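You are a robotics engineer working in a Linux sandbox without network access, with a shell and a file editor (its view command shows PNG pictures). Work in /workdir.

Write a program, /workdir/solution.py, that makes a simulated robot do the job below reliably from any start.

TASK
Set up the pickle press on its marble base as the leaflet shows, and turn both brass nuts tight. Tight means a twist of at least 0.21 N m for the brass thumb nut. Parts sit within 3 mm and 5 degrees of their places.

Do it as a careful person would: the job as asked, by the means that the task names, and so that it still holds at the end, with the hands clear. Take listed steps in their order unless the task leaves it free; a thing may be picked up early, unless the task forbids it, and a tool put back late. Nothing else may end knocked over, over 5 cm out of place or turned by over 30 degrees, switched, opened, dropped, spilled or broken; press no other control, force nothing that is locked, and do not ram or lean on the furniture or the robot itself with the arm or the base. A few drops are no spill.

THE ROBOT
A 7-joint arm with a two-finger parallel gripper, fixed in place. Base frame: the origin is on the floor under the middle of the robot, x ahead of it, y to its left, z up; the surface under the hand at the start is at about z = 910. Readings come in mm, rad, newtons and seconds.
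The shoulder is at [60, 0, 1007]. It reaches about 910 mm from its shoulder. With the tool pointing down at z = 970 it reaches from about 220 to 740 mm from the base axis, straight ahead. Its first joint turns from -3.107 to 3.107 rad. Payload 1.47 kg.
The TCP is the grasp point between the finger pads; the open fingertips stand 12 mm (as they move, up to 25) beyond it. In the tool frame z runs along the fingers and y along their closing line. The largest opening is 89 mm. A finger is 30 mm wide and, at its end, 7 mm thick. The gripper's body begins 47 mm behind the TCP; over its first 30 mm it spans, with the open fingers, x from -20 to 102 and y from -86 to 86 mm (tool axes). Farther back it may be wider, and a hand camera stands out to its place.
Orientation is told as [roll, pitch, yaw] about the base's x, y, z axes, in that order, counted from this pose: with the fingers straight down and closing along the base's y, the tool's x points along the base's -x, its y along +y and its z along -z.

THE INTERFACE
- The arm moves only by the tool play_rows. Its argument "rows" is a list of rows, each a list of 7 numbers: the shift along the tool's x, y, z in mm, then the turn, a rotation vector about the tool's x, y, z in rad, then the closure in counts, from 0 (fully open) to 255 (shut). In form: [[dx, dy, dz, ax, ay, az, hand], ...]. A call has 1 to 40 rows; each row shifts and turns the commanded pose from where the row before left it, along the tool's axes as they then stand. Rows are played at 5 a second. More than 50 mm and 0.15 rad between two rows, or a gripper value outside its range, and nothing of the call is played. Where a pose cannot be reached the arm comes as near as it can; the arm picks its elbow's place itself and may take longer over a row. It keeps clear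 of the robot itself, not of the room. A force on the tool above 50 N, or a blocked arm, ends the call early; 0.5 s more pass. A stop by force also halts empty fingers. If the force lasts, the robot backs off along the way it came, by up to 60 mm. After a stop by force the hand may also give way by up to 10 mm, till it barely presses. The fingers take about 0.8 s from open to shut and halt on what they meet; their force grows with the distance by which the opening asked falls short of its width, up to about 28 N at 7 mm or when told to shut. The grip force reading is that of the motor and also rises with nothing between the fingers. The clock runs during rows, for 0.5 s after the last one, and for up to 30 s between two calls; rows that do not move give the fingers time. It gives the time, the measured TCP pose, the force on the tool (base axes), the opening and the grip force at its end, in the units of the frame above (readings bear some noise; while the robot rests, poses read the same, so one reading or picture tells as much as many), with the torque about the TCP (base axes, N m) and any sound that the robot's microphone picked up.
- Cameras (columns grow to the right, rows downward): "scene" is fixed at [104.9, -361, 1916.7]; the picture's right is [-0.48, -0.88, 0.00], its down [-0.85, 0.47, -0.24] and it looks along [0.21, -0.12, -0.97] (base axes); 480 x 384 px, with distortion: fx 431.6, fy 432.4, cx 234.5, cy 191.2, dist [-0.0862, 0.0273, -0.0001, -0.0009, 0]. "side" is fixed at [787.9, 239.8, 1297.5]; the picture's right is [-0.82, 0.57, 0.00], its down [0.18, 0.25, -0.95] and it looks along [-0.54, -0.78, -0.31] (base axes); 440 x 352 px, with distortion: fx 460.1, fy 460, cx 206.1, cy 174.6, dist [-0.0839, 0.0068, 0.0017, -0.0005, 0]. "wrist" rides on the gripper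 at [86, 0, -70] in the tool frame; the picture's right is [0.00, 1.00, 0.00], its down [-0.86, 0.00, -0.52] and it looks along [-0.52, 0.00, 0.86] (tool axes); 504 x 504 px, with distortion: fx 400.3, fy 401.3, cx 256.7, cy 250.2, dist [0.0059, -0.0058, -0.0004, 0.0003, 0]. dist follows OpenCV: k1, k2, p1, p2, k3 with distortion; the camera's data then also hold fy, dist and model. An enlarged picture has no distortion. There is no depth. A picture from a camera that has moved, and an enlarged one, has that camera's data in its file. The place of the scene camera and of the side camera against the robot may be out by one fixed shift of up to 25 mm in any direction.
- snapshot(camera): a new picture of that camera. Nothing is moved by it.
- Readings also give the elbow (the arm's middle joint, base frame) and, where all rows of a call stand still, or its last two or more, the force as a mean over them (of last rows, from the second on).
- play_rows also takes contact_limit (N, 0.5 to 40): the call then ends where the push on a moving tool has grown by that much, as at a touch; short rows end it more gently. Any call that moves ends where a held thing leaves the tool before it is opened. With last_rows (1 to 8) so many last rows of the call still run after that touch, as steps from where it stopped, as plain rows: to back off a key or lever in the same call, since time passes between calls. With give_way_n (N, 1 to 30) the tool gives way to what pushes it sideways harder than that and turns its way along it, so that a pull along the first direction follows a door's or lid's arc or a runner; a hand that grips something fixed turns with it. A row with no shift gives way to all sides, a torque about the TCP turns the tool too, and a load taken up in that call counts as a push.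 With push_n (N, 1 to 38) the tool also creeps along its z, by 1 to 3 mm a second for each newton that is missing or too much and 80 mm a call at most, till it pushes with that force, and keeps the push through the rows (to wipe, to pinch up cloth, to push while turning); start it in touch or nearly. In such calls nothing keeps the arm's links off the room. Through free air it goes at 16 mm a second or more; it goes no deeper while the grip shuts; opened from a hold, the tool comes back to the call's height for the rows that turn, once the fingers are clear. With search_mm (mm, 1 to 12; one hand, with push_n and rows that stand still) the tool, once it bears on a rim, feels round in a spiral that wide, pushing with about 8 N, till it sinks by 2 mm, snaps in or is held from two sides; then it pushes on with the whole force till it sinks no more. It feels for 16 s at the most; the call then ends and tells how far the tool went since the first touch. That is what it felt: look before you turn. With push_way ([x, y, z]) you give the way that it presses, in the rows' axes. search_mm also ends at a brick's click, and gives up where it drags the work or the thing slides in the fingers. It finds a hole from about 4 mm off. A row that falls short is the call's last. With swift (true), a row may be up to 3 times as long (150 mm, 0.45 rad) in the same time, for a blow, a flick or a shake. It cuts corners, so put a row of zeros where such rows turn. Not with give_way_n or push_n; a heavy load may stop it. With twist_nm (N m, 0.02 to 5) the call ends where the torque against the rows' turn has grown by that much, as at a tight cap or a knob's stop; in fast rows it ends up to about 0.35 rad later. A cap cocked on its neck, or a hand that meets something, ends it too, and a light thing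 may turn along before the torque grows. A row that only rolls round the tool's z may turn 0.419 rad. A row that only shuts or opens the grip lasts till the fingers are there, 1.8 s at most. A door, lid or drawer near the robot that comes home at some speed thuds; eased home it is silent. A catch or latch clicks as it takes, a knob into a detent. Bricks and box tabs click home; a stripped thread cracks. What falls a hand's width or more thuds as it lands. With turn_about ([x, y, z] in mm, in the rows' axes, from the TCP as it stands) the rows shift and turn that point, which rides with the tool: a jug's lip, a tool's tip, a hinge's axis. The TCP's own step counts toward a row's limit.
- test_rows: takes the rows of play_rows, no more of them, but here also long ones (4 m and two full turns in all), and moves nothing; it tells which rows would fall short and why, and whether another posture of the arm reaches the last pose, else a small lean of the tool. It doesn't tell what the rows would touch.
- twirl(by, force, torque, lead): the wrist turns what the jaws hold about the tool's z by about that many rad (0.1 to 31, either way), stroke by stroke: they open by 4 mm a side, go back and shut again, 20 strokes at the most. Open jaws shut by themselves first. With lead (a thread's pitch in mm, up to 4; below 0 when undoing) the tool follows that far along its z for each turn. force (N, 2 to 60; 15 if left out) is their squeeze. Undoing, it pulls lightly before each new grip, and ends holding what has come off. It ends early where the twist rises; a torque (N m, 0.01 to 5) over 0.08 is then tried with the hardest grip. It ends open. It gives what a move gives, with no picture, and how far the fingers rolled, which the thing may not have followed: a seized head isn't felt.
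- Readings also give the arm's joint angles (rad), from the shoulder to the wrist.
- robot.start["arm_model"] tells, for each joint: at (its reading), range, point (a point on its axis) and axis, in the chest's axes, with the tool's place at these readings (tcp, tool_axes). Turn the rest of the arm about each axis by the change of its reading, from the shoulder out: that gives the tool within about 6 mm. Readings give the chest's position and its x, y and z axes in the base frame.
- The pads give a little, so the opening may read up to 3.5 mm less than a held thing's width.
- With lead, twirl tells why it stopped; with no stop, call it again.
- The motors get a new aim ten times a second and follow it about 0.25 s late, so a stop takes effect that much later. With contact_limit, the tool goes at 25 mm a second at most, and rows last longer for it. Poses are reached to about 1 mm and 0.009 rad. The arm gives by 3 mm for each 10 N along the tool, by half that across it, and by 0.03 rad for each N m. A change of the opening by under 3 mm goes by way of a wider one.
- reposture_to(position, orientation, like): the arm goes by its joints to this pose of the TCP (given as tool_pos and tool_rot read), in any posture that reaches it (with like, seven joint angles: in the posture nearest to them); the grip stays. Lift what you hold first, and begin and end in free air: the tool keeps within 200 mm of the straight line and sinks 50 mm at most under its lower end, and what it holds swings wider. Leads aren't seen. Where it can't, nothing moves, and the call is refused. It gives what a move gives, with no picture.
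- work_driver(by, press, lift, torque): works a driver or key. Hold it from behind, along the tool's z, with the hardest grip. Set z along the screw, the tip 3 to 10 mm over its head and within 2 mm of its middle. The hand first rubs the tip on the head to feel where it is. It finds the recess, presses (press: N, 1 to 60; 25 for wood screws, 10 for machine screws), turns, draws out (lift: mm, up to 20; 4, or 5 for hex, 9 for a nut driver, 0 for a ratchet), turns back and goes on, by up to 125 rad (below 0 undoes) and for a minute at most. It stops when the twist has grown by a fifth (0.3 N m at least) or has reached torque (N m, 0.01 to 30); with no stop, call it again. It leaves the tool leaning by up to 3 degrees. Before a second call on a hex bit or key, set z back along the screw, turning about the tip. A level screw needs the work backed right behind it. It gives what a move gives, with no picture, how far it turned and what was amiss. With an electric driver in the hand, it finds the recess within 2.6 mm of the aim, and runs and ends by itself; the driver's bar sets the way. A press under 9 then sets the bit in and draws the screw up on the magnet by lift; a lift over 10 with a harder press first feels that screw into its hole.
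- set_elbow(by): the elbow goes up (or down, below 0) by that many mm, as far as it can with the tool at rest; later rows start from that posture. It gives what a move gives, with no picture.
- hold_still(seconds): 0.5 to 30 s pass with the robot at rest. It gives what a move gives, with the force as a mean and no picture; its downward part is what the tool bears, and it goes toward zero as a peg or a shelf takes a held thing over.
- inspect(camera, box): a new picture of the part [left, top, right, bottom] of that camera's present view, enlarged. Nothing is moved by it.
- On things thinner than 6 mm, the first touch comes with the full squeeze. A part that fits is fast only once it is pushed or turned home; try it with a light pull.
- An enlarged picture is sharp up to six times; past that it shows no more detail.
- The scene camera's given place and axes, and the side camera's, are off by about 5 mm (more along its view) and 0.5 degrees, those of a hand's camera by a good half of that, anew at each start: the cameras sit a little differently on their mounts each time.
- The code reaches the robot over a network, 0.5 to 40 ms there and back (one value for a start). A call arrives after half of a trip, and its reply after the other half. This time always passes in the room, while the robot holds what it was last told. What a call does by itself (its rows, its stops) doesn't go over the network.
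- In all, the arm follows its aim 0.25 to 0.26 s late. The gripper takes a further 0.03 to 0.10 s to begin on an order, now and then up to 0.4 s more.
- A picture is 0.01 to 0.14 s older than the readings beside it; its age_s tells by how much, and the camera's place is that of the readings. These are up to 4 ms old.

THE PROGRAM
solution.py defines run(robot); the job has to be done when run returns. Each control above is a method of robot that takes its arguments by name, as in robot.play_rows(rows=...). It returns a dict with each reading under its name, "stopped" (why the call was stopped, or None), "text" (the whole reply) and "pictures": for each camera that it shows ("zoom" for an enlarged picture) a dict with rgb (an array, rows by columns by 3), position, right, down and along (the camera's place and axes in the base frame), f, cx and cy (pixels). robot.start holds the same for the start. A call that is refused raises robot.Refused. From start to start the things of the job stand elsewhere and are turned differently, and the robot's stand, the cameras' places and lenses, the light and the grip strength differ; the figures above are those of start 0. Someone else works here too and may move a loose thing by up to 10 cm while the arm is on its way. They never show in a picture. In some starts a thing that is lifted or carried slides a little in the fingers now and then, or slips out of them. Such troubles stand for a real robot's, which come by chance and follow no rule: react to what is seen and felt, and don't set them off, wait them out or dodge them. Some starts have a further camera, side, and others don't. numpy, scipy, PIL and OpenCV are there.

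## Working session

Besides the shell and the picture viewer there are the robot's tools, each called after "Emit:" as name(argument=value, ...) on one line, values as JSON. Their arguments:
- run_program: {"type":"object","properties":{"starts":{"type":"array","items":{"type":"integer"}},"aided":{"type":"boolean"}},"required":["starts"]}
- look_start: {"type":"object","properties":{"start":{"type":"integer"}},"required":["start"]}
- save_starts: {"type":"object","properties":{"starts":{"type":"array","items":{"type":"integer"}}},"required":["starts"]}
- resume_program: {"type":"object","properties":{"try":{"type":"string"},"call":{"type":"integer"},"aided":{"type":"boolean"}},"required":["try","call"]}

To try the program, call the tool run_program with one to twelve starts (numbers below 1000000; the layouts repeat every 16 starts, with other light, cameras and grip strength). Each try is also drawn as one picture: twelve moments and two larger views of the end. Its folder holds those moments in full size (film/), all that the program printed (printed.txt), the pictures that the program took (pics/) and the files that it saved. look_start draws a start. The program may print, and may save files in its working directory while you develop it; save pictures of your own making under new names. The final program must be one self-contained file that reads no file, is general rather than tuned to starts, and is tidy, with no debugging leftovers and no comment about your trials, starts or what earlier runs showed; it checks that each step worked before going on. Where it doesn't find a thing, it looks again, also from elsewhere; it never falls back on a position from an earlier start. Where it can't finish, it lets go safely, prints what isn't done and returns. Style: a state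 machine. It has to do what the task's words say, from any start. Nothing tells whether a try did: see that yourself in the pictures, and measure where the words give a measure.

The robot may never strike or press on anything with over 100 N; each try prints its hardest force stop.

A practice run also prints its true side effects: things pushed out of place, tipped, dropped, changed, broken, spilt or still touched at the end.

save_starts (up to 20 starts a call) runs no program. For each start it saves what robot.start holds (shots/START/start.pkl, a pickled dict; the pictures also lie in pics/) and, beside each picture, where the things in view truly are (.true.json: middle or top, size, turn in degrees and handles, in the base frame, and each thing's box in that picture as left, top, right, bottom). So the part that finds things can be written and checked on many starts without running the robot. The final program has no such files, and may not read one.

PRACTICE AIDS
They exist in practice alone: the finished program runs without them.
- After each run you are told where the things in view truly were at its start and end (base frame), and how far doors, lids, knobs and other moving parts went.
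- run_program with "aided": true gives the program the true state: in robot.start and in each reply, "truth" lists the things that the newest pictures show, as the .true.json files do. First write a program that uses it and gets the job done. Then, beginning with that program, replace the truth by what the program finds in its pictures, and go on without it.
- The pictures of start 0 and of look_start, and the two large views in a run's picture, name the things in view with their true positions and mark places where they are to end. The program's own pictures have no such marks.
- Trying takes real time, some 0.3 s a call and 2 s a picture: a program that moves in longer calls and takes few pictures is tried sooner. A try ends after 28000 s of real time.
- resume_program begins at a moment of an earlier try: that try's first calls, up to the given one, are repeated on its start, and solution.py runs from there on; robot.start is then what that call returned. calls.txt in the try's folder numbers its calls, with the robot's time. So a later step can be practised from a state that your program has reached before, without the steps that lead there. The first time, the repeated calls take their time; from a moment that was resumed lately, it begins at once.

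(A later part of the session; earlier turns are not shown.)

View /workdir/runs/048_start167/film.png

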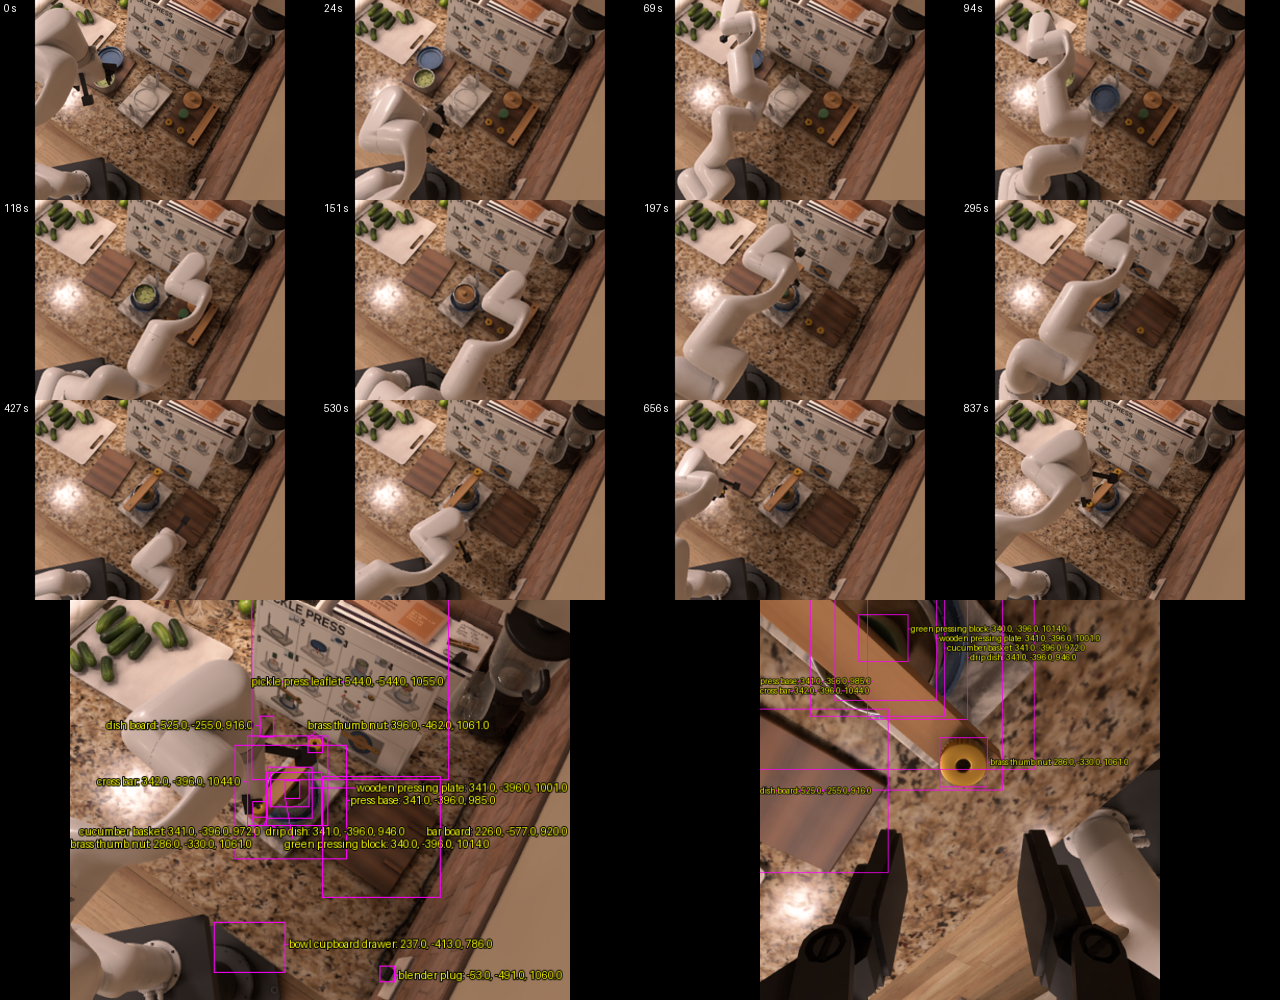

